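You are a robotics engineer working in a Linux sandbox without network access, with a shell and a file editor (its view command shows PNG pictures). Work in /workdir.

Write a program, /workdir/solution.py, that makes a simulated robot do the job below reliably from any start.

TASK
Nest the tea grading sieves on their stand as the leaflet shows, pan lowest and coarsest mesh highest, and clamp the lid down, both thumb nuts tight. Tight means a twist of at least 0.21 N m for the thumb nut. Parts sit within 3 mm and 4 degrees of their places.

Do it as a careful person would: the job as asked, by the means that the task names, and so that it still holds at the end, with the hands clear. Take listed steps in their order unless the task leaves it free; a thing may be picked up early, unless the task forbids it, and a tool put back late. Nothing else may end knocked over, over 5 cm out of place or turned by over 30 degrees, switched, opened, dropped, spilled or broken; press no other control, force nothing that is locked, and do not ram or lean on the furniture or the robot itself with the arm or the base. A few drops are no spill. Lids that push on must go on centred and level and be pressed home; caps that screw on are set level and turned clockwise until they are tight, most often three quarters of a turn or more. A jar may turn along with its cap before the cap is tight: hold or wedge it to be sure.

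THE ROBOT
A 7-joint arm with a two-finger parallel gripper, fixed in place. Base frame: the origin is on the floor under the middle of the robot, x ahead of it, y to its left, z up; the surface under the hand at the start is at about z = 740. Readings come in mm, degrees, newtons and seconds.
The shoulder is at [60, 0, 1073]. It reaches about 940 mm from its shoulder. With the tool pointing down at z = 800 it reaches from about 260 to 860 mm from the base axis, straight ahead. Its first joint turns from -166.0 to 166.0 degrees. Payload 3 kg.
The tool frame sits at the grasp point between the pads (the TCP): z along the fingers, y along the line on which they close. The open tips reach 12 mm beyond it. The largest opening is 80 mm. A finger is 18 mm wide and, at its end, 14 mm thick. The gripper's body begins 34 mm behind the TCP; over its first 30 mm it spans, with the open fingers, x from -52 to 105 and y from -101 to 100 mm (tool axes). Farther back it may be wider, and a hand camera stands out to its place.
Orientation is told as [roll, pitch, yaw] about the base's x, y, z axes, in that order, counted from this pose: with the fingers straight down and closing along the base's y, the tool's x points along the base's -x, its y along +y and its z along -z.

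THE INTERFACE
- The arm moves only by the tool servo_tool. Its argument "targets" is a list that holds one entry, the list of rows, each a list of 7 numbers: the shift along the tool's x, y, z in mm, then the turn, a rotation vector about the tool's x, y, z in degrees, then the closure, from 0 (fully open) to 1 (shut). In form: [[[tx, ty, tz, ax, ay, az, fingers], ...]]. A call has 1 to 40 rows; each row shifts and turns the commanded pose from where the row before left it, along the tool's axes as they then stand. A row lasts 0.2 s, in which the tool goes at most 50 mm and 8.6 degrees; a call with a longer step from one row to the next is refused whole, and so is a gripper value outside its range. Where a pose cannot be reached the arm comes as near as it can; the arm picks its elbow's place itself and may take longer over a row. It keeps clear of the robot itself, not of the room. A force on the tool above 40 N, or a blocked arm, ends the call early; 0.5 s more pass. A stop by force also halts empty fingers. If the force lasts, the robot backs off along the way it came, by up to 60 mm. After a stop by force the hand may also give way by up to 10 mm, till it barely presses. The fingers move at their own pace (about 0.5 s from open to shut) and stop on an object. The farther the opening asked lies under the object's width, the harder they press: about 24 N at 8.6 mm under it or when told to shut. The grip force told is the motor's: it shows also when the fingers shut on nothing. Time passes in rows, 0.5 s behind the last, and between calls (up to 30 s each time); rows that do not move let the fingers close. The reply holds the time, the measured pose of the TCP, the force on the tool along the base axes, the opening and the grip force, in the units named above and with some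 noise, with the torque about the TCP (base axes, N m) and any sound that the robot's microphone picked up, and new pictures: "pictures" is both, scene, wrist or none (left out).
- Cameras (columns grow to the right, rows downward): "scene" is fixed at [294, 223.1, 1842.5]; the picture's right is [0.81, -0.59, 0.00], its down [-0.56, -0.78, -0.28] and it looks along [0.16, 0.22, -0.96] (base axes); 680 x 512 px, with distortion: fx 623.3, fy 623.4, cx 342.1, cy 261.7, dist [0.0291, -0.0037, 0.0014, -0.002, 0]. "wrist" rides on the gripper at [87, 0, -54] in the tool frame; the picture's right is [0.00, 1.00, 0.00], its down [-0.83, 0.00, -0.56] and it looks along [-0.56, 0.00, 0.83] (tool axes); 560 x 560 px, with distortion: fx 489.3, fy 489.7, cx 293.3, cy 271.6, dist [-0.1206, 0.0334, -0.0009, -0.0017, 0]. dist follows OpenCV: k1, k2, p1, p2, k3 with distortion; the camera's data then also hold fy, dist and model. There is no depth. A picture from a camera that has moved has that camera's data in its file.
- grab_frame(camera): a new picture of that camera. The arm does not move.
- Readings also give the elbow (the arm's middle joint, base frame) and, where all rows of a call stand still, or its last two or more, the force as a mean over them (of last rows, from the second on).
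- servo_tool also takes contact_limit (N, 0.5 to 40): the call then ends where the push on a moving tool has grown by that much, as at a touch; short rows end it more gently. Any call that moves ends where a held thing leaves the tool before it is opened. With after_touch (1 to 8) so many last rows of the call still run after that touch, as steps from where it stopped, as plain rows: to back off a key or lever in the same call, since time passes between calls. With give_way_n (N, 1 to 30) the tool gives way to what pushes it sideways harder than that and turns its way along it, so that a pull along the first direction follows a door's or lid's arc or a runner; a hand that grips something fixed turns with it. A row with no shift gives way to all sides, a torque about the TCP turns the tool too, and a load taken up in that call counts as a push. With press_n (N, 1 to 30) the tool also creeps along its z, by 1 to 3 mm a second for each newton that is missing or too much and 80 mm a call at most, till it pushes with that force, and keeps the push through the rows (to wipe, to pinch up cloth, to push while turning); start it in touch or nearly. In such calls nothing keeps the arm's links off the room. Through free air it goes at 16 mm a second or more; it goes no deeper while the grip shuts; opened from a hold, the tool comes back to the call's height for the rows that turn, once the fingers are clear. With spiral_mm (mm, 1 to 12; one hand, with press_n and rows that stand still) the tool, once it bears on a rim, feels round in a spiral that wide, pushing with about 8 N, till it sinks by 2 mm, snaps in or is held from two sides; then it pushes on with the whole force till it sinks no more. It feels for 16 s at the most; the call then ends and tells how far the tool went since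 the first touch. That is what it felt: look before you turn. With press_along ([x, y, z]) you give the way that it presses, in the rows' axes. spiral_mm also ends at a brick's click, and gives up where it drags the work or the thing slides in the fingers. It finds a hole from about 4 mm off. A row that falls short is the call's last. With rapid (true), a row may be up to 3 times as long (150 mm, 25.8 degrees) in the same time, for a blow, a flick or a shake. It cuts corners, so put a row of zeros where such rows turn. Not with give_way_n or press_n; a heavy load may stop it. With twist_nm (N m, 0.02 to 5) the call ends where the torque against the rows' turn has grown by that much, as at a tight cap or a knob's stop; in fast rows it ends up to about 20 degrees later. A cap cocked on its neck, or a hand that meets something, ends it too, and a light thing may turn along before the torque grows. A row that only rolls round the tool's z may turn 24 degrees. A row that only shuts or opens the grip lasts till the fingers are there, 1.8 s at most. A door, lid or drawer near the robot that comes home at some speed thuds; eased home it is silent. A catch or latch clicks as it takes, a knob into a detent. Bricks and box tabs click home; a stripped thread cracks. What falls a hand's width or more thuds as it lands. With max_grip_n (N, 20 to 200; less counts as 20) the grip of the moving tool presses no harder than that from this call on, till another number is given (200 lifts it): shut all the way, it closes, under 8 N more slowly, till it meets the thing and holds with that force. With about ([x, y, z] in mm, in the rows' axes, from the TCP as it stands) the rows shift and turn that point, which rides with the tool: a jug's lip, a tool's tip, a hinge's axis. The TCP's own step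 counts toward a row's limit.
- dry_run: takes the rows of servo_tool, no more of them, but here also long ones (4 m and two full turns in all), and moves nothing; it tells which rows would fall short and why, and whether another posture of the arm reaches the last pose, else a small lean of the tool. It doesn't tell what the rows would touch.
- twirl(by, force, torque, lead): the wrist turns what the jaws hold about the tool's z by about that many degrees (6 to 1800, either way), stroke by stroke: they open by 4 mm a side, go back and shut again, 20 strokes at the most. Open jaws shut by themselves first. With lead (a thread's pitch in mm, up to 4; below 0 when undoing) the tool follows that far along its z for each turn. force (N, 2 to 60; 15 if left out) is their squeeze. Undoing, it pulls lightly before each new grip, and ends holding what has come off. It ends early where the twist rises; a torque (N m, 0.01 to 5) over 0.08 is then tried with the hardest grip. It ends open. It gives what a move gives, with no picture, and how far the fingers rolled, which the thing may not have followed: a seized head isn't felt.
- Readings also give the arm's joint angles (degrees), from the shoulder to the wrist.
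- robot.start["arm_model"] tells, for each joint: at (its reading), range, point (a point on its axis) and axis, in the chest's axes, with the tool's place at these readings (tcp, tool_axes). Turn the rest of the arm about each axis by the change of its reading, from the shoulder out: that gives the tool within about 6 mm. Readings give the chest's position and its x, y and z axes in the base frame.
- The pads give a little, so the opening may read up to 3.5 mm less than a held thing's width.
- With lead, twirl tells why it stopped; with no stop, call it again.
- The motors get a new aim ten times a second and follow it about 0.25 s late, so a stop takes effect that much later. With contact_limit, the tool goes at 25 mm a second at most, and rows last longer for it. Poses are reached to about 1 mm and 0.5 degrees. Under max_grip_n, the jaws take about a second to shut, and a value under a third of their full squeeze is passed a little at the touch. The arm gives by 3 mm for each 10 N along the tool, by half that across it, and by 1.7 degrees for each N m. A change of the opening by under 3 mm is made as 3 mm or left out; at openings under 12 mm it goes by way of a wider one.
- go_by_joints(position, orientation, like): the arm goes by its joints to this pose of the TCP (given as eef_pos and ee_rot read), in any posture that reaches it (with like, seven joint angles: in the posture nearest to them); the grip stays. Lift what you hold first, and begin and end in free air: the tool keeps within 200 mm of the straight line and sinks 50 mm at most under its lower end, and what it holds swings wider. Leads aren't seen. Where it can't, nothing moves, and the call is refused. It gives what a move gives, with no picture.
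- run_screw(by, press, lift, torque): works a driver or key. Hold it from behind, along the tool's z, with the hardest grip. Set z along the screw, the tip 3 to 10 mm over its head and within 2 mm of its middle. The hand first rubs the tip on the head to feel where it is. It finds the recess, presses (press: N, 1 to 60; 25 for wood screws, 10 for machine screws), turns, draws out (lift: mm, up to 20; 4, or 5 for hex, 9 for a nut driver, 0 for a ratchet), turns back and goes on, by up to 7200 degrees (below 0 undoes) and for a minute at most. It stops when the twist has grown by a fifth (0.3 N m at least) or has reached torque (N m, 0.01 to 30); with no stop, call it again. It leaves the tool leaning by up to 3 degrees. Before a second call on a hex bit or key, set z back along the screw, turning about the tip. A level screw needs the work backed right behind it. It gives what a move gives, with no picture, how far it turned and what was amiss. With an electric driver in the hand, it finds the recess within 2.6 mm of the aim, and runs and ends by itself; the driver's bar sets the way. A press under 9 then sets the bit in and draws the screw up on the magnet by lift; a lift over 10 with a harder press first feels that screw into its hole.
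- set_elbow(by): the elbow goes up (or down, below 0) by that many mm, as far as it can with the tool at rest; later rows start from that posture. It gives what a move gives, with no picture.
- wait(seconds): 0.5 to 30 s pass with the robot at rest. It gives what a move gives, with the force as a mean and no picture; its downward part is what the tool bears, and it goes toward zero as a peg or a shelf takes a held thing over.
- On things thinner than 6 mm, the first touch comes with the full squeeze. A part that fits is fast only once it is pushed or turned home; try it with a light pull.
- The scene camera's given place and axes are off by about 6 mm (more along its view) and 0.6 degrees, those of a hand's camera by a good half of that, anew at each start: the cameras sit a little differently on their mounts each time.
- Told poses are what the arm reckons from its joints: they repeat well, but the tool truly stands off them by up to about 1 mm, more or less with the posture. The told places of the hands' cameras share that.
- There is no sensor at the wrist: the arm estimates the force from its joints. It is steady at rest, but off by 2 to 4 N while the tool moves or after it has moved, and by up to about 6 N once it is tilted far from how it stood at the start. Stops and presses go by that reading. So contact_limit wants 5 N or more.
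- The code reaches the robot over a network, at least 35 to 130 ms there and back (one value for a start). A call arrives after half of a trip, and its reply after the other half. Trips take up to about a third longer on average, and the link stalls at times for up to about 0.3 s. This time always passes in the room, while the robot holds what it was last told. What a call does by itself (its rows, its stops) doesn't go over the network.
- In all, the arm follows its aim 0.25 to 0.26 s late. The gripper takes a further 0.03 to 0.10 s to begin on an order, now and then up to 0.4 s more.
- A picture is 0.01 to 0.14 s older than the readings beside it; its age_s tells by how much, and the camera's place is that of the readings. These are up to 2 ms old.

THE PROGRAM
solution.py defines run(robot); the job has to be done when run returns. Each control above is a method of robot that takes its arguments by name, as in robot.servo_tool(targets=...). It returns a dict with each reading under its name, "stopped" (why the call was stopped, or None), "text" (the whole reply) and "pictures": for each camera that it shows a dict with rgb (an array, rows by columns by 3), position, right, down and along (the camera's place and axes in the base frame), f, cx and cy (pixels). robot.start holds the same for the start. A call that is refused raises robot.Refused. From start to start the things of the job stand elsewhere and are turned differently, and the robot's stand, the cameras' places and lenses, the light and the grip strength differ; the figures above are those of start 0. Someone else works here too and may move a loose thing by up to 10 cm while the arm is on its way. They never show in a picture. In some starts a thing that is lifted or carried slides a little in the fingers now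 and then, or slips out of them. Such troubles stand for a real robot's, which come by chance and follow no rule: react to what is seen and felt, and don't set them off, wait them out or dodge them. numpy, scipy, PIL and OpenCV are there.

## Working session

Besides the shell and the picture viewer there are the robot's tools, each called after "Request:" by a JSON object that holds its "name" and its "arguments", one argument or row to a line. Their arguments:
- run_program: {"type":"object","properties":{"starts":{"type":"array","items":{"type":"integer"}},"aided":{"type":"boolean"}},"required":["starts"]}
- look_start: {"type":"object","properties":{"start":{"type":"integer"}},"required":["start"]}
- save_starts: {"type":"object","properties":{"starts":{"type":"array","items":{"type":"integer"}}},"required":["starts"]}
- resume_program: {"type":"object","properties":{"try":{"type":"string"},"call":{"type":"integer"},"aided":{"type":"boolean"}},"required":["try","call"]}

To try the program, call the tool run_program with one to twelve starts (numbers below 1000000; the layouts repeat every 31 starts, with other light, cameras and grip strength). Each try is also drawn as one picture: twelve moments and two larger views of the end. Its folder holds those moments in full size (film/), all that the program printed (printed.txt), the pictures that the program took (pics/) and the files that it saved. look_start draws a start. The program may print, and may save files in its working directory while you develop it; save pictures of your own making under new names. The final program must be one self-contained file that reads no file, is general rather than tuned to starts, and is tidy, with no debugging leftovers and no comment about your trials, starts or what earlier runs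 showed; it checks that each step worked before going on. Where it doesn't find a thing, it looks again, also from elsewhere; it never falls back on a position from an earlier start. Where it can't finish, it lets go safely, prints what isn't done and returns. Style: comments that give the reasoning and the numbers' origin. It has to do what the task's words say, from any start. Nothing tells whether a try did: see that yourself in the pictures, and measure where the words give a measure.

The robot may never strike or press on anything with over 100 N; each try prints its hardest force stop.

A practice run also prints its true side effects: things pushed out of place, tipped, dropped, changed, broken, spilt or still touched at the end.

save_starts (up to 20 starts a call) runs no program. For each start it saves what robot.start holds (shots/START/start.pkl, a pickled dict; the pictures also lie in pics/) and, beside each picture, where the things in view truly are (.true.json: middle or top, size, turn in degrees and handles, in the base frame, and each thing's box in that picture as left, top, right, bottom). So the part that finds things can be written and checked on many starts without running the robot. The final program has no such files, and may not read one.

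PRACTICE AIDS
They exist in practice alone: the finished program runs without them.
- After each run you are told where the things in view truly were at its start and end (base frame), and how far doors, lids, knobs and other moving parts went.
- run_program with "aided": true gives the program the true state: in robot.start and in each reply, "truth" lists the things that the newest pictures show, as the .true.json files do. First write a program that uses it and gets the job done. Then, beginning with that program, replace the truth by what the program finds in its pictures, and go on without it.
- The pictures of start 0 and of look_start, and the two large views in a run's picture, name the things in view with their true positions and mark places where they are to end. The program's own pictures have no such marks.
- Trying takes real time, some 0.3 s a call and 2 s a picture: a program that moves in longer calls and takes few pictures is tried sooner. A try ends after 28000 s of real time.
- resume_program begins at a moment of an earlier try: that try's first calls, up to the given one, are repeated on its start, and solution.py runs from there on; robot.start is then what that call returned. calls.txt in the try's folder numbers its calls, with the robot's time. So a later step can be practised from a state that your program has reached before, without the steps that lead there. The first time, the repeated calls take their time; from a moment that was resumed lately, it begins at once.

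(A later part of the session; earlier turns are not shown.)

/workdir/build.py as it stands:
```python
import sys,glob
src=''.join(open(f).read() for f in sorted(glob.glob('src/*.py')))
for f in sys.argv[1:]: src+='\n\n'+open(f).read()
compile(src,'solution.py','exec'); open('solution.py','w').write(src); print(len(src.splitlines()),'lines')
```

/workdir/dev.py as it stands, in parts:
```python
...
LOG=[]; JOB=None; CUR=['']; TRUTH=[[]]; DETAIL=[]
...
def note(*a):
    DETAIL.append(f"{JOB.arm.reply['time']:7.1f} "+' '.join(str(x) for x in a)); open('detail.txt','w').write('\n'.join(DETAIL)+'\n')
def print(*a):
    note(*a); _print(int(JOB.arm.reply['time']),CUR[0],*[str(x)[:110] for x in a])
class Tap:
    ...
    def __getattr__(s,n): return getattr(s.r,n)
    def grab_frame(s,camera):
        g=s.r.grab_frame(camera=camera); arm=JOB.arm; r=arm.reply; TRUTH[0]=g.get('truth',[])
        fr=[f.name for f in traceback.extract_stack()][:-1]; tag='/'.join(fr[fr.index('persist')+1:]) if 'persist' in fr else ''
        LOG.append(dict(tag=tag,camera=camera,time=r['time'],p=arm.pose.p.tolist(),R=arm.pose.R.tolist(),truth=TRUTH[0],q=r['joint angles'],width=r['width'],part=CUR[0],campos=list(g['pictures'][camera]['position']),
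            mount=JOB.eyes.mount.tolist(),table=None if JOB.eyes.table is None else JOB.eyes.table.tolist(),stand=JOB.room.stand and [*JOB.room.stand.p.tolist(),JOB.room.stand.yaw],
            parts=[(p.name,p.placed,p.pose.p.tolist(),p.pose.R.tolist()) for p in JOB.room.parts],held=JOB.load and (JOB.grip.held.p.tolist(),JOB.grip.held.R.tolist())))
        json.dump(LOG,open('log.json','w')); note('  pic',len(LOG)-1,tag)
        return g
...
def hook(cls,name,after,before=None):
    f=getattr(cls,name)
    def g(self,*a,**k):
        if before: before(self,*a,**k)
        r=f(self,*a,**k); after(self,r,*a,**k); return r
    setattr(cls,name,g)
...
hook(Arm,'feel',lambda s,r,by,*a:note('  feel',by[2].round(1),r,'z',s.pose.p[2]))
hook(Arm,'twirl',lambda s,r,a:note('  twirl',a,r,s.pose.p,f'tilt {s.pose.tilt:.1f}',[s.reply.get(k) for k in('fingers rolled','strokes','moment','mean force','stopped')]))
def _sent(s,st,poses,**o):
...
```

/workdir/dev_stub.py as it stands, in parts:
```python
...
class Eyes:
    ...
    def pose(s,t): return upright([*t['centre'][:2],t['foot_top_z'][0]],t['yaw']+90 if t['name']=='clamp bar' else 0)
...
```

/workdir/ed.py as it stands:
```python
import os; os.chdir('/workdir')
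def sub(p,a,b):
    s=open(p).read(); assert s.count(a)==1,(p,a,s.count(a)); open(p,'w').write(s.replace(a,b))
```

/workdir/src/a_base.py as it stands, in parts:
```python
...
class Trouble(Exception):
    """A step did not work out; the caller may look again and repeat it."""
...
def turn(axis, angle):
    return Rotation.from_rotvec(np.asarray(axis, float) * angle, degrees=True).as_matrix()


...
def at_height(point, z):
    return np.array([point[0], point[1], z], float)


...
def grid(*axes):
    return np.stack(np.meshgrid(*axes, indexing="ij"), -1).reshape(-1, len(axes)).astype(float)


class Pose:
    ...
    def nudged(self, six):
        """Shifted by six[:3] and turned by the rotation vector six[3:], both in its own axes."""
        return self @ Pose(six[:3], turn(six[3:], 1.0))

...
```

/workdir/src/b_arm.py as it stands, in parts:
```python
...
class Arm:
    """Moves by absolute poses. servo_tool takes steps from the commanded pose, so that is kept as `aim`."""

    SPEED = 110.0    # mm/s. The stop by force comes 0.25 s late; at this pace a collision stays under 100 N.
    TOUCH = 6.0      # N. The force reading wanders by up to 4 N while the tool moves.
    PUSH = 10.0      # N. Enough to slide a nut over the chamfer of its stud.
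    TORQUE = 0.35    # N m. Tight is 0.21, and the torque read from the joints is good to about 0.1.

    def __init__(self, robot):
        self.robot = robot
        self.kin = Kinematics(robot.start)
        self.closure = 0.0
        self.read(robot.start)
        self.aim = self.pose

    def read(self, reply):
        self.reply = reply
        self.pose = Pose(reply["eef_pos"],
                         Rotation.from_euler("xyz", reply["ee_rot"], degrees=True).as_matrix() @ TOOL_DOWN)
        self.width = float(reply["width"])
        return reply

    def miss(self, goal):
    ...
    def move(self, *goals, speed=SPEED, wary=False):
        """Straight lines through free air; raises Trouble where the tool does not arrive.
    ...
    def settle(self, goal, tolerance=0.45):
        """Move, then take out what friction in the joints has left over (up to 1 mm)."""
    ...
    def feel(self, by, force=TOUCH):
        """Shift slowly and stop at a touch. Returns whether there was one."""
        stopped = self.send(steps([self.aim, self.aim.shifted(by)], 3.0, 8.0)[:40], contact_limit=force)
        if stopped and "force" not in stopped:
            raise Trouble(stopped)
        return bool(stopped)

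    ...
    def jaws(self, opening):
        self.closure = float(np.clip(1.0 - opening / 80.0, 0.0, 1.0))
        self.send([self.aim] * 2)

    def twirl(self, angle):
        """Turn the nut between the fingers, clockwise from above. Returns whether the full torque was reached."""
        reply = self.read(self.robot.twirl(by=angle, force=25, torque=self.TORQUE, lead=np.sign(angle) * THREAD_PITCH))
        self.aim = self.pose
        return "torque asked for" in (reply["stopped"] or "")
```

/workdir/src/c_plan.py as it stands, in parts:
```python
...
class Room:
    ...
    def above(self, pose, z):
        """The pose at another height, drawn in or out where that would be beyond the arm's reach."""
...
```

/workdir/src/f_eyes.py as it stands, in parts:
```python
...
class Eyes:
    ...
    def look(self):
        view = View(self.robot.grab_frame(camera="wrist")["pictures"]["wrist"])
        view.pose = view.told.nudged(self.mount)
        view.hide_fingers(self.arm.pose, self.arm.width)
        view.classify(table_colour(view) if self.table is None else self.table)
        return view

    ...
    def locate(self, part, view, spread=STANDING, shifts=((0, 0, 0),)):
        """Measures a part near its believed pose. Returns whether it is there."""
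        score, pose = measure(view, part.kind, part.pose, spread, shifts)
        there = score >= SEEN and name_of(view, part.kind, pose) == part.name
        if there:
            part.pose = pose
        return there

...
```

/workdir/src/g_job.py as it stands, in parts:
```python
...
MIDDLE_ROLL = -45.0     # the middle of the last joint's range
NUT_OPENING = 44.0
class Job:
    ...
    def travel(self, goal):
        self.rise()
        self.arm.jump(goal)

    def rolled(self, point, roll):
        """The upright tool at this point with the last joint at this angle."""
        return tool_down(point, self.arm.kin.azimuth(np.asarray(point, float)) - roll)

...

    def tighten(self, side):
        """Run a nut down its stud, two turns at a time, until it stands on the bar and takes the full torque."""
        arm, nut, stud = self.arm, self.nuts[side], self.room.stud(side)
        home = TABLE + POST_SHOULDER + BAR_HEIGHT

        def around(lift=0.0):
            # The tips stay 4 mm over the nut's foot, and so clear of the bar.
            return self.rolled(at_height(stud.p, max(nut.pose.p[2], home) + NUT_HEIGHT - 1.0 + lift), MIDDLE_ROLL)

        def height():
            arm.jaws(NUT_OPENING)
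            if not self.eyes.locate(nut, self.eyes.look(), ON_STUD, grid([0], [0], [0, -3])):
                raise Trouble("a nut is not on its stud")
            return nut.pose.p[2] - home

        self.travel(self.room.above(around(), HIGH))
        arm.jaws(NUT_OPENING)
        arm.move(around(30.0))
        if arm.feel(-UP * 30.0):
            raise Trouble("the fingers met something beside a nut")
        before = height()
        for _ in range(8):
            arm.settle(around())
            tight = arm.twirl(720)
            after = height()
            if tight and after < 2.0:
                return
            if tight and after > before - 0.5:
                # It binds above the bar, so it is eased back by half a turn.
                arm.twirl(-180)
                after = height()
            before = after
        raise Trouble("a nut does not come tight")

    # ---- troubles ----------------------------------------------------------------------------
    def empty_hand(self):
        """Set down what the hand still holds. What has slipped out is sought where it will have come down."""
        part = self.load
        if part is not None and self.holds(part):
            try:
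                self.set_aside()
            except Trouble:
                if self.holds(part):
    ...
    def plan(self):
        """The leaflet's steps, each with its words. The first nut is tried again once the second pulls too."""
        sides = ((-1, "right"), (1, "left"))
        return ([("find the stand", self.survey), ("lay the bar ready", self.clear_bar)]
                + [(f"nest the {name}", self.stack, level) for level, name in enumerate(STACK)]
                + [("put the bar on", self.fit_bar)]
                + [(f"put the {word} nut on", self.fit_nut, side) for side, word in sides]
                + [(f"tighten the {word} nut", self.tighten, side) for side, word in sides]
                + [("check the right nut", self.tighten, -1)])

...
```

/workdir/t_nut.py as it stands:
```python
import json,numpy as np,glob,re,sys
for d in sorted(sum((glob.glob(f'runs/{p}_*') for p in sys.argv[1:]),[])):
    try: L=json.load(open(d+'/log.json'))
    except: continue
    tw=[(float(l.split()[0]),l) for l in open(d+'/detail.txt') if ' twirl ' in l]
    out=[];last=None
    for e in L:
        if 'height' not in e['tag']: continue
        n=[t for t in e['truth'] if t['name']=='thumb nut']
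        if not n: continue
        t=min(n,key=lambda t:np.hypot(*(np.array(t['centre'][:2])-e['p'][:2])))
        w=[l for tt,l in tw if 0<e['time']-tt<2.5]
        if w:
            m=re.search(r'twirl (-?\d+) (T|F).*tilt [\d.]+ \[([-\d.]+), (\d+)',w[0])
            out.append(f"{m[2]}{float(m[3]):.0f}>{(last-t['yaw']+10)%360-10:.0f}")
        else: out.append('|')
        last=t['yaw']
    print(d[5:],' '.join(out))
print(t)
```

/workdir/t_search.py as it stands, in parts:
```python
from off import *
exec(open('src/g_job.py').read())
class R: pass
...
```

```bash
cd /workdir && python - <<'EOF'
from ed import sub
s=open('src/g_job.py').read()
a=s.index('    def tighten(self, side):'); b=s.index('    # ---- troubles')
s=s[:a]+'''    def tighten(self, side):
        """Run a nut down its stud until it stands on the bar and takes the full torque."""
        arm, nut = self.arm, self.nuts[side]
        home = TABLE + POST_SHOULDER + BAR_HEIGHT

        def around(lift=0.0):
            # The tips stay 4 mm over the nut's foot, and so clear of the bar.
            return self.rolled(at_height(nut.pose.p, max(nut.pose.p[2], home) + NUT_HEIGHT - 1.0 + lift), MIDDLE_ROLL)

        def height():
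            if not self.eyes.locate(nut, self.eyes.look(), ON_STUD, grid([0], [0], [0, -3])):
                raise Trouble("a nut is not on its stud")
            return nut.pose.p[2] - home

        self.travel(self.room.above(around(), HIGH))
        arm.jaws(NUT_OPENING)
        arm.move(around(30.0))
        if arm.feel(-UP * 30.0):
            raise Trouble("the fingers met something beside a nut")
        before, spare = height(), 0.0
        for _ in range(20):
            # Heights are good to 0.6 mm. The last of the way goes in single strokes, because fingers that slide
            # round a tight nut shake the stand.
            angle = float(np.clip(360.0 * (before - 0.6) / THREAD_PITCH, 100.0, 720.0))
            arm.settle(around())
            tight = arm.twirl(angle, NUT_OPENING)
            after = height()
            spare += angle * (before < 0.6)
            # 500 degrees are more than the thread had left: the nut has then stood the full grip's sliding torque.
            if after < 2.0 and (tight or spare >= 500.0):
                return
            if tight and after > before - 0.5:
                # It binds above the bar, so it is eased back by half a turn.
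                arm.twirl(-180.0, NUT_OPENING)
                after = height()
            before = after
        raise Trouble("a nut does not come tight")

'''+s[b:]
open('src/g_job.py','w').write(s)
sub('src/g_job.py','''        """The leaflet's steps, each with its words. The first nut is tried again once the second pulls too."""''','''        """The leaflet's steps, each with its words."""''')
sub('src/g_job.py','''self.tighten, side) for side, word in sides]
                + [("check the right nut", self.tighten, -1)])''','''self.tighten, side) for side, word in sides])''')
s=open('src/b_arm.py').read()
a=s.index('    def twirl(self, angle):')
s=s[:a]+'''    def twirl(self, angle, opening):
        """Turn the nut between the fingers, clockwise from above. Returns whether the full torque was reached."""
        # Tight is 0.21 N m, and the torque read from the joints is good to about 0.1. Under 26 N of squeeze the
        # fingers slide over the ribs soon after 0.35; from about 0.5 on the loose stand turns along.
        torque = float(np.clip(self.squeeze / 75.0, 0.35, 0.4))
        roll = self.reply["joint angles"][6]
        reply = self.read(self.robot.twirl(by=angle, force=25, torque=torque, lead=float(np.sign(angle)) * THREAD_PITCH))
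        self.aim = self.pose
        self.jaws(opening)
        # The last stroke may end over half a turn on, where the shorter way back is barred by the joint's stop.
        back = np.array([0, 0, 0, 0, 0, roll - reply["joint angles"][6]])
        self.move(self.aim.nudged(back / 2), self.aim.nudged(back))
        return "torque asked for" in (reply["stopped"] or "")
'''
open('src/b_arm.py','w').write(s)
sub('src/b_arm.py','''    TORQUE = 0.35    # N m. Tight is 0.21, and the torque read from the joints is good to about 0.1.
''','')
sub('src/b_arm.py','''        self.closure = 0.0
        self.read''','''        self.closure = 0.0
        self.squeeze = 0.0    # the hardest grip so far
        self.read''')
sub('src/b_arm.py','''        self.width = float(reply["width"])
''','''        self.width = float(reply["width"])
        self.squeeze = max(self.squeeze, reply["finger_force"])
''')
sub('dev.py','''hook(Arm,'twirl',lambda s,r,a:note('  twirl',a,r,s.pose.p,f'tilt {s.pose.tilt:.1f}',[s.reply.get(k) for k in('fingers rolled','strokes','moment','mean force','stopped')]))''',
'''hook(Arm,'twirl',lambda s,r,a,o:note('  twirl',round(a),r,s.pose.p,f'tilt {s.pose.tilt:.1f}',[TW[0].get(k) for k in('fingers rolled','strokes','joint angles','stopped')],'squeeze',s.squeeze))''')
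sub('dev.py','''    def grab_frame(s,camera):''','''    def twirl(s,**k):
        TW[0]=s.r.twirl(**k); return TW[0]
    def grab_frame(s,camera):''')
sub('dev.py','LOG=[];','TW=[None]; LOG=[];')
sub('t_nut.py','0<e[\'time\']-tt<2.5','0<=e[\'time\']-tt<2.5')
sub('t_nut.py','''{(last-t['yaw']+10)%360-10:.0f}")''','''{(last-t['yaw']-int(m[1])*(m[2]=='F')+180)%360-180:.0f}"); tot=(first-t['yaw']+180)%360-180; out[-1]+=f' x={tot:.0f}'*(m[2]=='T')''')
sub('t_nut.py',"else: out.append('|')","else: out.append('|'); first=t['yaw']")
sub('t_nut.py',"print(t)\n","")
EOF
python build.py dev.py; python t_nut.py 020 | head -3
```

```text
1646 lines
020_start62 | F720>-1 F720>0 F720>-1 T2>12 x=10 | F720>3 F720>0 F720>-1 T1>8 x=10 | F522>3 F2>0 F2>-1 F2>0 F2>0 F2>0 F2>0 F2>0
020_start63 | F720>3 F720>1 F720>0 T2>4 x=8 | F720>2 F720>0 T692>1 x=3 | T1>3 x=3
020_start64 | F720>-10 F720>0 F720>0 T11>20 x=10 | F720>0 F720>0 F720>1 T46>11 x=12 | T18>2 x=2
```

Request:
{"name": "run_program", "arguments": {
  "starts": [72,73,74,75,76,77,91,92,93,110,101,102],
  "aided": true
}}

```text
start 72: the program ran to its end; ended at 869 s after 359 calls; force stops 0; side effects: none; picture: runs/025_start72/film.png
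truly, at the start (base frame, mm): sieve stand middle [560.0, 492.0, 849.0], turned -44.0 degrees; brass pan middle [638.0, 18.0, 756.0], turned -144.0 degrees; blue sieve middle [326.0, 327.0, 756.0], turned 40.0 degrees; green sieve middle [511.0, 200.0, 756.0], turned 42.0 degrees; yellow sieve middle [427.0, 642.0, 756.0], turned -110.0 degrees; orange sieve middle [720.0, 404.0, 756.0], turned -47.0 degrees; red sieve middle [328.0, 524.0, 756.0], turned -31.0 degrees; sieve lid middle [179.0, 593.0, 753.0], turned 143.0 degrees; clamp bar middle [457.0, 385.0, 758.0], turned -31.0 degrees; thumb nut middle [605.0, 318.0, 748.0], turned -145.0 degrees; thumb nut middle [777.0, 162.0, 748.0], turned 142.0 degrees; bar rest middle [457.0, 385.0, 746.0], turned -31.0 degrees
truly, at the end (base frame, mm): sieve stand middle [559.0, 491.0, 849.0], turned -44.0 degrees; brass pan middle [559.0, 491.0, 772.0], turned -105.0 degrees; blue sieve middle [558.0, 492.0, 796.0], turned 36.0 degrees; green sieve middle [558.0, 492.0, 820.0], turned 62.0 degrees; yellow sieve middle [559.0, 491.0, 844.0], turned -123.0 degrees; orange sieve middle [558.0, 491.0, 868.0], turned -36.0 degrees; red sieve middle [558.0, 491.0, 892.0], turned -50.0 degrees; sieve lid middle [558.0, 491.0, 913.0], turned 109.0 degrees; clamp bar middle [558.0, 491.0, 933.0], turned -45.0 degrees; thumb nut middle [616.0, 435.0, 946.0], turned -147.0 degrees; thumb nut middle [502.0, 547.0, 946.0], turned 164.0 degrees; leaflet middle [708.0, 651.0, 873.0], turned -45.0 degrees
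868 nut The sieves are nested and both nuts are tight.

start 73: the program ran to its end; ended at 879 s after 373 calls; force stops 0; side effects: none; picture: runs/025_start73/film.png
truly, at the start (base frame, mm): sieve stand middle [621.0, -140.0, 849.0], turned -80.0 degrees; brass pan middle [704.0, -510.0, 756.0], turned -98.0 degrees; blue sieve middle [639.0, 75.0, 756.0], turned 179.0 degrees; green sieve middle [364.0, -440.0, 756.0], turned 113.0 degrees; yellow sieve middle [835.0, 161.0, 756.0], turned -144.0 degrees; orange sieve middle [600.0, -347.0, 756.0], turned -78.0 degrees; red sieve middle [436.0, 38.0, 756.0], turned -3.0 degrees; sieve lid middle [514.0, 230.0, 753.0], turned -124.0 degrees; clamp bar middle [482.0, -171.0, 758.0], turned -87.0 degrees; thumb nut middle [386.0, -111.0, 748.0], turned 80.0 degrees; thumb nut middle [568.0, -490.0, 748.0], turned 49.0 degrees
truly, at the end (base frame, mm): sieve stand middle [621.0, -140.0, 849.0], turned -80.0 degrees; brass pan middle [621.0, -141.0, 772.0], turned -67.0 degrees; blue sieve middle [621.0, -141.0, 796.0], turned 175.0 degrees; green sieve middle [621.0, -140.0, 820.0], turned 163.0 degrees; yellow sieve middle [622.0, -140.0, 844.0], turned -163.0 degrees; orange sieve middle [622.0, -140.0, 868.0], turned -58.0 degrees; red sieve middle [621.0, -141.0, 892.0], turned -23.0 degrees; sieve lid middle [621.0, -140.0, 913.0], turned -164.0 degrees; clamp bar middle [621.0, -140.0, 933.0], turned 100.0 degrees; thumb nut middle [636.0, -219.0, 946.0], turned 71.0 degrees; thumb nut middle [607.0, -61.0, 946.0], turned 73.0 degrees; bar rest middle [481.0, -171.0, 746.0], turned -87.0 degrees; leaflet middle [874.0, -176.0, 873.0], turned -76.0 degrees
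189 yellow sieve Trouble: the yellow sieve has moved
879 nut The sieves are nested and both nuts are tight.

start 74: the program ran to its end; ended at 838 s after 362 calls; force stops 0; side effects: none; picture: runs/025_start74/film.png
truly, at the start (base frame, mm): sieve stand middle [678.0, 361.0, 849.0], turned 150.0 degrees; brass pan middle [946.0, 82.0, 756.0], turned 80.0 degrees; blue sieve middle [507.0, 494.0, 756.0], turned -82.0 degrees; green sieve middle [744.0, 95.0, 756.0], turned -132.0 degrees; yellow sieve middle [525.0, 711.0, 756.0], turned -144.0 degrees; orange sieve middle [842.0, 201.0, 756.0], turned -69.0 degrees; red sieve middle [345.0, 213.0, 756.0], turned 171.0 degrees; sieve lid middle [276.0, 521.0, 753.0], turned 119.0 degrees; clamp bar middle [618.0, 212.0, 758.0], turned -38.0 degrees; thumb nut middle [525.0, 93.0, 748.0], turned 15.0 degrees; thumb nut middle [662.0, 18.0, 748.0], turned -37.0 degrees
truly, at the end (base frame, mm): sieve stand middle [678.0, 362.0, 849.0], turned 150.0 degrees; brass pan middle [679.0, 362.0, 772.0], turned 116.0 degrees; blue sieve middle [679.0, 363.0, 796.0], turned -91.0 degrees; green sieve middle [679.0, 363.0, 820.0], turned -97.0 degrees; yellow sieve middle [678.0, 363.0, 844.0], turned -158.0 degrees; orange sieve middle [679.0, 363.0, 868.0], turned -49.0 degrees; red sieve middle [679.0, 362.0, 892.0], turned 162.0 degrees; sieve lid middle [679.0, 362.0, 913.0], turned 85.0 degrees; clamp bar middle [678.0, 362.0, 933.0], turned -30.0 degrees; thumb nut middle [748.0, 322.0, 946.0], turned 16.0 degrees; thumb nut middle [609.0, 401.0, 946.0], turned -16.0 degrees; leaflet middle [817.0, 516.0, 873.0], turned -45.0 degrees; bar rest middle [618.0, 212.0, 746.0],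 turned -38.0 degrees
388 nut spiral
434 nut spiral
838 nut The sieves are nested and both nuts are tight.

start 75: the program ran to its end; ended at 883 s after 384 calls; force stops 0; side effects: none; picture: runs/025_start75/film.png
truly, at the start (base frame, mm): sieve stand middle [654.0, -103.0, 849.0], turned -102.0 degrees; brass pan middle [728.0, -460.0, 756.0], turned -78.0 degrees; blue sieve middle [690.0, 122.0, 756.0], turned 9.0 degrees; green sieve middle [560.0, -332.0, 756.0], turned -78.0 degrees; yellow sieve middle [832.0, 263.0, 756.0], turned -177.0 degrees; orange sieve middle [717.0, -311.0, 756.0], turned -86.0 degrees; red sieve middle [549.0, 139.0, 756.0], turned -103.0 degrees; sieve lid middle [399.0, 161.0, 753.0], turned 17.0 degrees; clamp bar middle [494.0, -116.0, 758.0], turned -108.0 degrees; thumb nut middle [384.0, -193.0, 748.0], turned -19.0 degrees; thumb nut middle [599.0, -583.0, 748.0], turned -20.0 degrees
truly, at the end (base frame, mm): sieve stand middle [653.0, -103.0, 849.0], turned -102.0 degrees; brass pan middle [654.0, -104.0, 772.0], turned -49.0 degrees; blue sieve middle [654.0, -104.0, 796.0], turned -13.0 degrees; green sieve middle [654.0, -104.0, 820.0], turned -58.0 degrees; yellow sieve middle [654.0, -104.0, 844.0], turned 155.0 degrees; orange sieve middle [653.0, -104.0, 868.0], turned -170.0 degrees; red sieve middle [654.0, -103.0, 892.0], turned -131.0 degrees; sieve lid middle [655.0, -103.0, 913.0], turned -16.0 degrees; clamp bar middle [654.0, -103.0, 933.0], turned -103.0 degrees; thumb nut middle [636.0, -182.0, 946.0], turned -6.0 degrees; thumb nut middle [670.0, -25.0, 946.0], turned 9.0 degrees; leaflet middle [903.0, -151.0, 873.0], turned -85.0 degrees; bar rest middle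 [494.0, -116.0, 746.0], turned -108.0 degrees
414 nut Trouble: the nut could only be had with a leaning hand, and needs a new grip
883 nut The sieves are nested and both nuts are tight.

start 76: the program ran to its end; ended at 860 s after 352 calls; force stops 0; side effects: none; picture: runs/025_start76/film.png
truly, at the start (base frame, mm): sieve stand middle [683.0, 105.0, 849.0], turned -82.0 degrees; brass pan middle [736.0, -344.0, 756.0], turned 92.0 degrees; blue sieve middle [617.0, 307.0, 756.0], turned -90.0 degrees; green sieve middle [561.0, -89.0, 756.0], turned -82.0 degrees; yellow sieve middle [716.0, 454.0, 756.0], turned 87.0 degrees; orange sieve middle [693.0, -106.0, 756.0], turned -89.0 degrees; red sieve middle [407.0, 199.0, 756.0], turned 70.0 degrees; sieve lid middle [382.0, 384.0, 753.0], turned 16.0 degrees; clamp bar middle [555.0, 104.0, 758.0], turned -83.0 degrees; thumb nut middle [413.0, 93.0, 748.0], turned 89.0 degrees; thumb nut middle [646.0, -233.0, 748.0], turned 160.0 degrees; bar rest middle [555.0, 104.0, 746.0], turned -83.0 degrees; leaflet middle [918.0, -31.0, 873.0], turned -92.0 degrees
truly, at the end (base frame, mm): sieve stand middle [683.0, 104.0, 849.0], turned -82.0 degrees; brass pan middle [684.0, 105.0, 772.0], turned 130.0 degrees; blue sieve middle [684.0, 106.0, 796.0], turned -112.0 degrees; green sieve middle [684.0, 105.0, 820.0], turned -65.0 degrees; yellow sieve middle [684.0, 105.0, 844.0], turned 60.0 degrees; orange sieve middle [684.0, 104.0, 868.0], turned -66.0 degrees; red sieve middle [683.0, 104.0, 892.0], turned 47.0 degrees; sieve lid middle [683.0, 105.0, 913.0], turned -26.0 degrees; clamp bar middle [684.0, 105.0, 933.0], turned -82.0 degrees; thumb nut middle [694.0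, 25.0, 946.0], turned 57.0 degrees; thumb nut middle [672.0, 184.0, 946.0], turned -176.0 degrees; bar rest middle [555.0, 104.0, 746.0], turned -83.0 degrees; leaflet middle [918.0, -31.0, 873.0], turned -92.0 degrees
860 nut The sieves are nested and both nuts are tight.

start 77: the program ran to its end; ended at 863 s after 359 calls; force stops 0; side effects: none; picture: runs/025_start77/film.png
truly, at the start (base frame, mm): sieve stand middle [621.0, 156.0, 849.0], turned -91.0 degrees; brass pan middle [639.0, -228.0, 756.0], turned -112.0 degrees; blue sieve middle [648.0, 342.0, 756.0], turned -85.0 degrees; green sieve middle [347.0, 89.0, 756.0], turned 38.0 degrees; yellow sieve middle [693.0, 485.0, 756.0], turned 106.0 degrees; orange sieve middle [548.0, -88.0, 756.0], turned -90.0 degrees; red sieve middle [287.0, 250.0, 756.0], turned -10.0 degrees; sieve lid middle [473.0, 506.0, 753.0], turned -78.0 degrees; clamp bar middle [490.0, 212.0, 758.0], turned -101.0 degrees; thumb nut middle [415.0, -22.0, 748.0], turned -94.0 degrees; thumb nut middle [473.0, -229.0, 748.0], turned 111.0 degrees; bar rest middle [490.0, 212.0, 746.0], turned -101.0 degrees
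truly, at the end (base frame, mm): sieve stand middle [620.0, 156.0, 849.0], turned -91.0 degrees; brass pan middle [620.0, 156.0, 772.0], turned -73.0 degrees; blue sieve middle [621.0, 156.0, 796.0], turned -97.0 degrees; green sieve middle [622.0, 155.0, 820.0], turned 122.0 degrees; yellow sieve middle [621.0, 156.0, 844.0], turned 86.0 degrees; orange sieve middle [620.0, 156.0, 868.0], turned -72.0 degrees; red sieve middle [620.0, 155.0, 892.0], turned -113.0 degrees; sieve lid middle [620.0, 156.0, 913.0], turned -112.0 degrees; clamp bar middle [620.0, 155.0, 933.0], turned -91.0 degrees; thumb nut middle [619.0, 76.0, 946.0], turned -96.0 degrees; thumb nut middle [622.0, 236.0, 946.0], turned 155.0 degrees; bar rest middle [490.0, 212.0, 746.0], turned -101.0 degrees; leaflet middle [877.0, 74.0, 873.0], turned -84.0 degrees
429 nut spiral
863 nut The sieves are nested and both nuts are tight.

start 91: the program ran to its end; ended at 992 s after 450 calls; force stops 0; side effects: none; picture: runs/025_start91/film.png
truly, at the start (base frame, mm): sieve stand middle [672.0, 110.0, 849.0], turned -93.0 degrees; brass pan middle [661.0, -319.0, 756.0], turned 115.0 degrees; blue sieve middle [703.0, 313.0, 756.0], turned -97.0 degrees; green sieve middle [557.0, -89.0, 756.0], turned -94.0 degrees; yellow sieve middle [643.0, 507.0, 756.0], turned 99.0 degrees; orange sieve middle [727.0, -121.0, 756.0], turned 19.0 degrees; red sieve middle [565.0, 342.0, 756.0], turned -86.0 degrees; sieve lid middle [395.0, 330.0, 753.0], turned -58.0 degrees; clamp bar middle [486.0, 127.0, 758.0], turned -85.0 degrees; thumb nut middle [410.0, -95.0, 748.0], turned 16.0 degrees; thumb nut middle [445.0, -16.0, 748.0], turned -96.0 degrees; bar rest middle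 [486.0, 127.0, 746.0], turned -85.0 degrees
truly, at the end (base frame, mm): sieve stand middle [672.0, 110.0, 849.0], turned -93.0 degrees; brass pan middle [673.0, 109.0, 772.0], turned 148.0 degrees; blue sieve middle [673.0, 109.0, 796.0], turned -110.0 degrees; green sieve middle [673.0, 110.0, 820.0], turned -81.0 degrees; yellow sieve middle [672.0, 110.0, 844.0], turned 65.0 degrees; orange sieve middle [673.0, 110.0, 868.0], turned 38.0 degrees; red sieve middle [673.0, 110.0, 892.0], turned -108.0 degrees; sieve lid middle [673.0, 110.0, 913.0], turned -91.0 degrees; clamp bar middle [672.0, 110.0, 933.0], turned -93.0 degrees; thumb nut middle [677.0, 190.0, 946.0], turned 37.0 degrees; thumb nut middle [668.0, 30.0, 946.0], turned -100.0 degrees; leaflet middle [928.0, 171.0, 873.0], turned -94.0 degrees; bar rest middle [486.0, 127.0, 746.0], turned -85.0 degrees
194 yellow sieve Trouble: the yellow sieve has moved
306 red sieve Trouble: stopped in row 4: the held thing left the tool; the commanded pose is now the measured one
335 red sieve Trouble: stopped in row 4: the held thing left the tool; the commanded pose is now the measured one
365 red sieve Trouble: stopped in row 4: the held thing left the tool; the commanded pose is now the measured one
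991 nut The sieves are nested and both nuts are tight.

start 92: the program ran to its end; ended at 634 s after 388 calls; force stops 0; side effects: none; picture: runs/025_start92/film.png
truly, at the start (base frame, mm): sieve stand middle [637.0, 149.0, 849.0], turned -82.0 degrees; brass pan middle [724.0, -269.0, 756.0], turned 170.0 degrees; blue sieve middle [627.0, 348.0, 756.0], turned -83.0 degrees; green sieve middle [458.0, -154.0, 756.0], turned -65.0 degrees; yellow sieve middle [752.0, 535.0, 756.0], turned -75.0 degrees; orange sieve middle [661.0, -99.0, 756.0], turned -61.0 degrees; red sieve middle [347.0, 251.0, 756.0], turned -67.0 degrees; sieve lid middle [456.0, 486.0, 753.0], turned 151.0 degrees; clamp bar middle [485.0, 216.0, 758.0], turned -97.0 degrees; thumb nut middle [408.0, 16.0, 748.0], turned -88.0 degrees; thumb nut middle [578.0, -334.0, 748.0], turned -34.0 degrees; bar rest middle [485.0, 216.0, 746.0], turned -97.0 degrees
truly, at the end (base frame, mm): sieve stand middle [637.0, 149.0, 849.0], turned -82.0 degrees; brass pan middle [637.0, 149.0, 772.0], turned -151.0 degrees; blue sieve middle [638.0, 149.0, 796.0], turned -99.0 degrees; green sieve middle [638.0, 150.0, 820.0], turned -31.0 degrees; yellow sieve middle [637.0, 150.0, 844.0], turned -100.0 degrees; orange sieve middle [638.0, 150.0, 868.0], turned -37.0 degrees; red sieve middle [637.0, 150.0, 892.0], turned -93.0 degrees; sieve lid middle [638.0, 149.0, 913.0], turned 114.0 degrees; clamp bar middle [637.0, 149.0, 933.0], turned 98.0 degrees; thumb nut middle [649.0, 70.0, 954.0], turned -88.0 degrees; thumb nut middle [603.0, -370.0, 748.0], turned 101.0 degrees
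240 orange sieve Trouble: stopped in row 6: the held thing left the tool; the commanded pose is now the measured one
422 nut Trouble: stopped in row 15: the held thing left the tool; the commanded pose is now the measured one
484 nut Trouble: the nut sits askew in the hand
507 nut Trouble: the nut has moved
526 nut Trouble: the nut has moved
547 nut Trouble: the nut has moved
567 nut Trouble: the nut has moved
588 nut Trouble: the nut has moved
609 nut Trouble: the nut has moved
629 nut Trouble: the nut has moved
633 nut Not done: put the left nut on, tighten the right nut, tighten the left nut

start 93: the program ran to its end; ended at 859 s after 370 calls; force stops 0; side effects: none; picture: runs/025_start93/film.png
truly, at the start (base frame, mm): sieve stand middle [555.0, 557.0, 849.0], turned -55.0 degrees; brass pan middle [698.0, 124.0, 756.0], turned -1.0 degrees; blue sieve middle [430.0, 699.0, 756.0], turned -45.0 degrees; green sieve middle [605.0, 341.0, 756.0], turned 38.0 degrees; yellow sieve middle [351.0, 815.0, 756.0], turned -129.0 degrees; orange sieve middle [706.0, 424.0, 756.0], turned -42.0 degrees; red sieve middle [262.0, 567.0, 756.0], turned 159.0 degrees; sieve lid middle [130.0, 684.0, 753.0], turned -35.0 degrees; clamp bar middle [432.0, 460.0, 758.0], turned -41.0 degrees; thumb nut middle [640.0, 219.0, 748.0], turned -59.0 degrees; thumb nut middle [503.0, 258.0, 748.0], turned 97.0 degrees
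truly, at the end (base frame, mm): sieve stand middle [554.0, 556.0, 849.0], turned -55.0 degrees; brass pan middle [554.0, 556.0, 772.0], turned 28.0 degrees; blue sieve middle [555.0, 556.0, 796.0], turned -55.0 degrees; green sieve middle [555.0, 557.0, 820.0], turned 48.0 degrees; yellow sieve middle [555.0, 557.0, 844.0], turned -158.0 degrees; orange sieve middle [554.0, 557.0, 868.0], turned -32.0 degrees; red sieve middle [554.0, 557.0, 892.0], turned 134.0 degrees; sieve lid middle [554.0, 556.0, 913.0], turned -71.0 degrees; clamp bar middle [554.0, 556.0, 933.0], turned -55.0 degrees; thumb nut middle [508.0, 622.0, 946.0], turned -23.0 degrees; thumb nut middle [600.0, 491.0, 946.0], turned 98.0 degrees; leaflet middle [806.0, 633.0, 873.0], turned -37.0 degrees
859 nut The sieves are nested and both nuts are tight.

start 110: the program ran to its end; ended at 1149 s after 501 calls; force stops 0; side effects: none; picture: runs/025_start110/film.png
truly, at the start (base frame, mm): sieve stand middle [530.0, 460.0, 849.0], turned -45.0 degrees; brass pan middle [697.0, 43.0, 756.0], turned -125.0 degrees; blue sieve middle [415.0, 648.0, 756.0], turned 32.0 degrees; green sieve middle [587.0, 230.0, 756.0], turned -130.0 degrees; yellow sieve middle [298.0, 796.0, 756.0], turned 92.0 degrees; orange sieve middle [725.0, 350.0, 756.0], turned -12.0 degrees; red sieve middle [206.0, 484.0, 756.0], turned 143.0 degrees; sieve lid middle [152.0, 685.0, 753.0], turned -94.0 degrees; clamp bar middle [427.0, 332.0, 758.0], turned -60.0 degrees; thumb nut middle [686.0, 473.0, 748.0], turned -168.0 degrees; thumb nut middle [583.0, 104.0, 748.0], turned 47.0 degrees; bar rest middle [427.0, 332.0, 746.0], turned -60.0 degrees
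truly, at the end (base frame, mm): sieve stand middle [530.0, 459.0, 849.0], turned -46.0 degrees; brass pan middle [531.0, 459.0, 772.0], turned -85.0 degrees; blue sieve middle [531.0, 459.0, 796.0], turned 16.0 degrees; green sieve middle [531.0, 460.0, 820.0], turned -110.0 degrees; yellow sieve middle [530.0, 460.0, 844.0], turned 61.0 degrees; orange sieve middle [530.0, 460.0, 868.0], turned -3.0 degrees; red sieve middle [530.0, 460.0, 892.0], turned 112.0 degrees; sieve lid middle [531.0, 459.0, 913.0], turned -137.0 degrees; clamp bar middle [530.0, 460.0, 933.0], turned -45.0 degrees; thumb nut middle [586.0, 402.0, 946.0], turned 169.0 degrees; thumb nut middle [474.0, 516.0, 946.0], turned 73.0 degrees; bar rest middle [427.0, 332.0, 746.0], turned -60.0 degrees; leaflet middle [783.0, 585.0, 873.0], turned -41.0 degrees
240 orange sieve Trouble: stopped in row 5: the held thing left the tool; the commanded pose is now the measured one
352 lid Trouble: stopped in row 13: the held thing left the tool; the commanded pose is now the measured one
381 lid Trouble: stopped in row 4: the held thing left the tool; the commanded pose is now the measured one
414 lid Trouble: stopped in row 6: the held thing left the tool; the commanded pose is now the measured one
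443 lid Trouble: stopped in row 4: the held thing left the tool; the commanded pose is now the measured one
574 nut Trouble: the nut could only be had with a leaning hand, and needs a new grip
637 nut spiral
1148 nut The sieves are nested and both nuts are tight.

start 101: the program ran to its end; ended at 935 s after 406 calls; force stops 0; side effects: none; picture: runs/025_start101/film.png
truly, at the start (base frame, mm): sieve stand middle [576.0, 459.0, 849.0], turned -45.0 degrees; brass pan middle [711.0, 100.0, 756.0], turned 111.0 degrees; blue sieve middle [494.0, 648.0, 756.0], turned -48.0 degrees; green sieve middle [676.0, 277.0, 756.0], turned -46.0 degrees; yellow sieve middle [301.0, 687.0, 756.0], turned 161.0 degrees; orange sieve middle [774.0, 397.0, 756.0], turned -37.0 degrees; red sieve middle [381.0, 561.0, 756.0], turned -48.0 degrees; sieve lid middle [206.0, 496.0, 753.0], turned -150.0 degrees; clamp bar middle [486.0, 336.0, 758.0], turned -57.0 degrees; thumb nut middle [528.0, 193.0, 748.0], turned -14.0 degrees; thumb nut middle [838.0, 199.0, 748.0], turned -76.0 degrees; bar rest middle [486.0, 336.0, 746.0], turned -57.0 degrees
truly, at the end (base frame, mm): sieve stand middle [575.0, 458.0, 849.0], turned -45.0 degrees; brass pan middle [576.0, 458.0, 772.0], turned 146.0 degrees; blue sieve middle [576.0, 459.0, 796.0], turned -63.0 degrees; green sieve middle [577.0, 459.0, 820.0], turned -31.0 degrees; yellow sieve middle [576.0, 459.0, 844.0], turned 131.0 degrees; orange sieve middle [577.0, 458.0, 868.0], turned -26.0 degrees; red sieve middle [576.0, 459.0, 892.0], turned -67.0 degrees; sieve lid middle [576.0, 458.0, 913.0], turned -180.0 degrees; clamp bar middle [575.0, 458.0, 933.0], turned -45.0 degrees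; thumb nut middle [632.0, 401.0, 946.0], turned -17.0 degrees; thumb nut middle [519.0, 515.0, 946.0], turned -59.0 degrees; bar rest middle [486.0, 336.0, 746.0], turned -57.0 degrees; leaflet middle [807.0, 654.0, 873.0], turned -53.0 degrees
199 yellow sieve Trouble: the yellow sieve has moved
456 nut Trouble: the nut could only be had with a leaning hand, and needs a new grip
935 nut The sieves are nested and both nuts are tight.

start 102: the program ran to its end; ended at 239 s after 147 calls; force stops 0; side effects: none; picture: runs/025_start102/film.png
truly, at the start (base frame, mm): sieve stand middle [660.0, 113.0, 849.0], turned -90.0 degrees; brass pan middle [701.0, -236.0, 756.0], turned -90.0 degrees; blue sieve middle [698.0, 290.0, 756.0], turned -90.0 degrees; green sieve middle [497.0, -97.0, 756.0], turned -64.0 degrees; yellow sieve middle [789.0, 448.0, 756.0], turned -136.0 degrees; orange sieve middle [699.0, -81.0, 756.0], turned -85.0 degrees; red sieve middle [572.0, 315.0, 756.0], turned -94.0 degrees; sieve lid middle [436.0, 393.0, 753.0], turned 176.0 degrees; clamp bar middle [528.0, 103.0, 758.0], turned -101.0 degrees; thumb nut middle [575.0, -258.0, 748.0], turned 31.0 degrees; thumb nut middle [769.0, -352.0, 748.0], turned -101.0 degrees
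truly, at the end (base frame, mm): sieve stand middle [660.0, 113.0, 849.0], turned -90.0 degrees; brass pan middle [660.0, 114.0, 772.0], turned -55.0 degrees; blue sieve middle [660.0, 113.0, 796.0], turned -99.0 degrees; green sieve middle [660.0, 113.0, 820.0], turned -38.0 degrees; yellow sieve middle [875.0, 447.0, 756.0], turned -136.0 degrees; orange sieve middle [699.0, -81.0, 756.0], turned -85.0 degrees; red sieve middle [572.0, 315.0, 756.0], turned -94.0 degrees; sieve lid middle [436.0, 393.0, 753.0], turned 176.0 degrees; clamp bar middle [395.0, 179.0, 745.0], turned -101.0 degrees; thumb nut middle [575.0, -258.0, 748.0], turned 31.0 degrees; thumb nut middle [769.0, -352.0, 748.0], turned -101.0 degrees
186 yellow sieve Trouble: the yellow sieve has moved
197 yellow sieve Trouble: there is no room to grip the yellow sieve
204 yellow sieve Trouble: there is no room to grip the yellow sieve
211 yellow sieve Trouble: there is no room to grip the yellow sieve
218 yellow sieve Trouble: there is no room to grip the yellow sieve
225 yellow sieve Trouble: there is no room to grip the yellow sieve
231 yellow sieve Trouble: there is no room to grip the yellow sieve
238 yellow sieve Trouble: there is no room to grip the yellow sieve
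238 yellow sieve Not done: nest the yellow sieve, nest the orange sieve, nest the red sieve, nest the lid, put the bar on, put
```

```bash
cd /workdir && python t_nut.py 025; awk '$1>410' runs/025_start92/detail.txt | cut -c1-230 | head -90
```

```text
025_start101 | F720>-2 F720>-3 F497>-10 F100>-2 F100>-10 F100>-35 T59>0 x=15 | F720>1 F720>2 F485>0 F100>0 F100>1 T60>42 x=11
025_start102 
025_start110 | F720>-1 F720>2 F505>0 F100>-10 F100>-10 F100>-40 F100>-99 F100>-99 | F720>4 F720>5 F558>-1 F100>0 F100>-37 F100>-100 T1>0 x=9
025_start72 | F720>-1 F720>-15 F461>-1 F197>-11 F100>-12 T21>14 x=12 | F720>4 F720>9 F424>-1 F100>-1 F100>0 F100>-3 T1>0 x=12
025_start73 | F720>-10 F720>0 F529>0 F100>1 F100>0 T11>11 x=11 | F720>-1 F720>-2 F509>0 F100>1 F100>1 T59>23 x=11
025_start74 | F720>0 F720>-1 F560>-1 F100>1 T63>76 x=15 | F720>-17 F720>2 F577>1 F100>8 T63>64 x=15
025_start75 | F720>1 F720>1 F502>0 F100>-8 F100>0 T41>36 x=12 | F720>0 F720>0 F446>0 F100>4 F100>0 T63>81 x=11
025_start76 | F720>0 F720>0 F550>1 F100>-1 T63>82 x=12 | F720>0 F720>0 F478>0 F100>-4 F100>-1 T63>61 x=14
025_start77 | F720>-1 F720>-1 F428>0 F100>-3 F100>-9 F100>-10 T60>26 x=10 | F720>-11 F720>0 F521>0 F100>1 F100>1 T21>22 x=14
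025_start91 | F720>0 F720>0 F534>1 F100>-1 F100>-9 T60>6 x=11 | F720>3 F720>4 F483>1 F100>0 F100>0 T41>39 x=10
025_start92 
025_start93 | F720>-1 F720>0 F421>-1 F100>-1 F100>1 T63>112 x=11 | F720>1 F720>2 F471>-1 F100>0 F100>0 F100>-43 T10>1 x=11
  410.1   pic 65 fit_nut/assemble/g/pick/look
  410.1   locate nut True 0.87 [407.5  15.1 740. ] tilt 0.0 in stand [-245.9  -98.5   -0. ] ERR [-0.5 -0.9  0.5] truetilt 0
  412.0   pic 66 fit_nut/assemble/g/pick/look
  412.0   locate nut True 0.86 [407.9  15.6 739.9] tilt 0.0 in stand [-245.4  -98.    -0.1] ERR [-0.1 -0.4  0.4] truetilt 0
  415.9   feel -24.0 False z 756.3
  418.4   pic 67 fit_nut/assemble/g/pick/g/in_hand/look
  418.4   in_hand nut 0.77 change [-0.9 -0.5  0.3] 0.7deg w 31.7 ERR [-0.9 -1.2  0.6] truetilt 0
  418.4 picked nut room 50 lean 0 roll -45
  422.2   STOP time: 422.2 | eef_pos: [520.1, 51.2, 918.8] | ee_rot: [0.1, -0.7, 51.1] | wrist_force: [-1.6, -1.9, -0.3] | moment: [0.25, -0.09, 0.04] | width: 0.0 | finger_force: 16.9 | joint angles: [5.3, 0.0, 1.0, 144.3, 0.9, 3
  422.2 Trouble: stopped in row 15: the held thing left the tool; the commanded pose is now the measured one
  424.4 released at [520.2  51.2 918.8]
  428.6   pic 68 look_at/look
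  428.6   follow True 0.71 [636.2 148.8 740. ] 8.5
  431.8   pic 69 fit_nut/assemble/g/find/confirm/look_at/look
  431.8   observe ['nut [519.3  51.4 740. ] 0 ERR [-0.7 -0.6  0.5] truetilt 0']
  431.8 found nut [519.3  51.4 740. ]
  440.0   pic 70 fit_nut/assemble/g/pick/look
  440.0   locate nut True 0.87 [519.4  51.3 740. ] tilt 0.0 in stand [-129.9  -79.2   -0. ] ERR [-0.6 -0.7  0.5] truetilt 0
  441.9   pic 71 fit_nut/assemble/g/pick/look
  441.9   locate nut True 0.86 [519.5  51.7 739.9] tilt 0.0 in stand [-129.8  -78.8   -0.1] ERR [-0.5 -0.3  0.4] truetilt 0
  445.8   feel -24.0 False z 756.4
  448.4   pic 72 fit_nut/assemble/g/pick/g/in_hand/look
  448.4   in_hand nut 0.78 change [-1.1 -0.4  0.7] 0.6deg w 31.7 ERR [-1.3 -0.4  0.5] truetilt 0
  448.4 picked nut room 23 lean 0 roll -45
  453.4   pic 73 fit_nut/assemble/insert/g/in_hand/look
  453.4   in_hand nut 0.68 change [-0.3  0.2  0.3] 0.1deg w 31.7 ERR [-0.8 -0.5  1. ] truetilt 1
  458.3   feel -33.5 True z 961.4
  459.9 released at [649.   69.8 961.3]
  461.3   pic 74 fit_nut/assemble/look
  461.3   locate nut True 0.80 [648.3  70.  944.9] tilt 0.6 in stand [  0.3 -79.7 204.9] ERR [-0.6  0.1 -0.6] truetilt 0
  466.5   pic 75 fit_nut/assemble/g/find/confirm/look_at/look
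  466.5   observe ['nut [ 576.8 -334.6  740. ] 0 ERR [-1.2 -0.6  0.5] truetilt 0']
  466.5 found nut [ 576.8 -334.6  740. ]
  474.6   pic 76 fit_nut/assemble/g/pick/look
  474.6   locate nut True 0.83 [ 576.8 -334.7  740. ] tilt 0.0 in stand [-130.1 -469.5   -0. ] ERR [-1.2 -0.7  0.5] truetilt 0
  476.5   pic 77 fit_nut/assemble/g/pick/look
  476.5   locate nut True 0.86 [ 577.  -334.9  740. ] tilt 0.0 in stand [-129.9 -469.7   -0. ] ERR [-1.  -0.9  0.5] truetilt 0
  482.0   feel -24.0 False z 756.0
  484.5   pic 78 fit_nut/assemble/g/pick/g/in_hand/look
  484.5 Trouble: the nut sits askew in the hand
  485.1   STOP time: 485.1 | eef_pos: [577.0, -334.6, 800.3] | ee_rot: [-0.1, -0.1, 12.2] | wrist_force: [-1.6, -2.0, -0.6] | mean force: [-1.49, -2.03, -0.54] | moment: [0.34, -0.12, 0.09] | width: 0.0 | finger_force: 19.0 | join
  486.6 released at [ 577.  -334.6  800.2]
  493.0   pic 79 look_at/look
  493.0   follow True 0.68 [636.2 148.8 740. ] 8.5
  497.0   pic 80 fit_nut/assemble/g/find/confirm/look_at/look
  497.0   observe ['nut [ 603.2 -367.8  740. ] 0 ERR [0.2 2.2 0.5] truetilt 180']
  497.0 found nut [ 603.2 -367.8  740. ]
  505.1   pic 81 fit_nut/assemble/g/pick/look
  505.1   locate nut True 0.45 [ 598.8 -371.5  740. ] tilt 0.0 in stand [-113.7 -509.1   -0. ] ERR [-4.2 -1.5  0.5] truetilt 180
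  507.1   pic 82 fit_nut/assemble/g/pick/look
  507.1   locate nut False 0.32 [ 598.8 -371.5  740. ] tilt 0.0 in stand [-113.7 -509.1   -0. ] ERR [-4.2 -1.5  0.5] truetilt 180
  507.1 Trouble: the nut has moved
  513.0   pic 83 look_at/look
  513.0   follow True 0.69 [636.2 148.8 740. ] 8.5
  516.2   pic 84 fit_nut/assemble/g/find/confirm/look_at/look
  516.2   observe ['nut [ 603.5 -368.4  740. ] 0 ERR [0.5 1.6 0.5] truetilt 180']
  516.2 found nut [ 603.5 -368.4  740. ]
  524.4   pic 85 fit_nut/assemble/g/pick/look
  524.4   locate nut True 0.47 [ 598.7 -371.6  740. ] tilt 0.0 in stand [-113.8 -509.2   -0. ] ERR [-4.3 -1.6  0.5] truetilt 180
  526.4   pic 86 fit_nut/assemble/g/pick/look
  526.4   locate nut False 0.29 [ 598.7 -371.6  740. ] tilt 0.0 in stand [-113.8 -509.2   -0. ] ERR [-4.3 -1.6  0.5] truetilt 180
  526.4 Trouble: the nut has moved
  533.0   pic 87 look_at/look
  533.0   follow True 0.69 [636.2 148.8 740. ] 8.5
  536.2   pic 88 fit_nut/assemble/g/find/confirm/look_at/look
  536.2   observe ['nut [ 603.7 -368.4  740. ] 0 ERR [0.7 1.6 0.5] truetilt 180']
  536.2 found nut [ 603.7 -368.4  740. ]
  545.1   pic 89 fit_nut/assemble/g/pick/look
  545.1   locate nut True 0.46 [ 598.6 -371.4  740. ] tilt 0.0 in stand [-113.9 -509.    -0. ] ERR [-4.4 -1.4  0.5] truetilt 180
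  547.1   pic 90 fit_nut/assemble/g/pick/look
  547.1   locate nut False 0.30 [ 598.6 -371.4  740. ] tilt 0.0 in stand [-113.9 -509.    -0. ] ERR [-4.4 -1.4  0.5] truetilt 180
  547.1 Trouble: the nut has moved
  553.7   pic 91 look_at/look
  553.7   follow True 0.70 [636.2 148.8 740. ] 8.5
  557.7   pic 92 fit_nut/assemble/g/find/confirm/look_at/look
  557.7   observe ['nut [ 603.5 -368.1  740. ] 0 ERR [0.5 1.9 0.5] truetilt 180']
  557.7 found nut [ 603.5 -368.1  740. ]
  565.9   pic 93 fit_nut/assemble/g/pick/look
  565.9   locate nut True 0.45 [ 598.8 -371.5  740. ] tilt 0.0 in stand [-113.8 -509.1   -0. ] ERR [-4.2 -1.5  0.5] truetilt 180
  567.8   pic 94 fit_nut/assemble/g/pick/look
  567.8   locate nut False 0.30 [ 598.8 -371.5  740. ] tilt 0.0 in stand [-113.8 -509.1   -0. ] ERR [-4.2 -1.5  0.5] truetilt 180
  567.8 Trouble: the nut has moved
  574.4   pic 95 look_at/look
  574.4   follow True 0.69 [636.2 148.8 740. ] 8.5
  577.7   pic 96 fit_nut/assemble/g/find/confirm/look_at/look
  577.7   observe ['nut [ 603.4 -368.9  740. ] 0 ERR [0.4 1.1 0.5] truetilt 180']
  577.7 found nut [ 603.4 -368.9  740. ]
  586.5   pic 97 fit_nut/assemble/g/pick/look
  586.5   locate nut True 0.44 [ 598.7 -371.7  740. ] tilt 0.0 in stand [-113.9 -509.3   -0. ] ERR [-4.3 -1.7  0.5] truetilt 180
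  588.5   pic 98 fit_nut/assemble/g/pick/look
```

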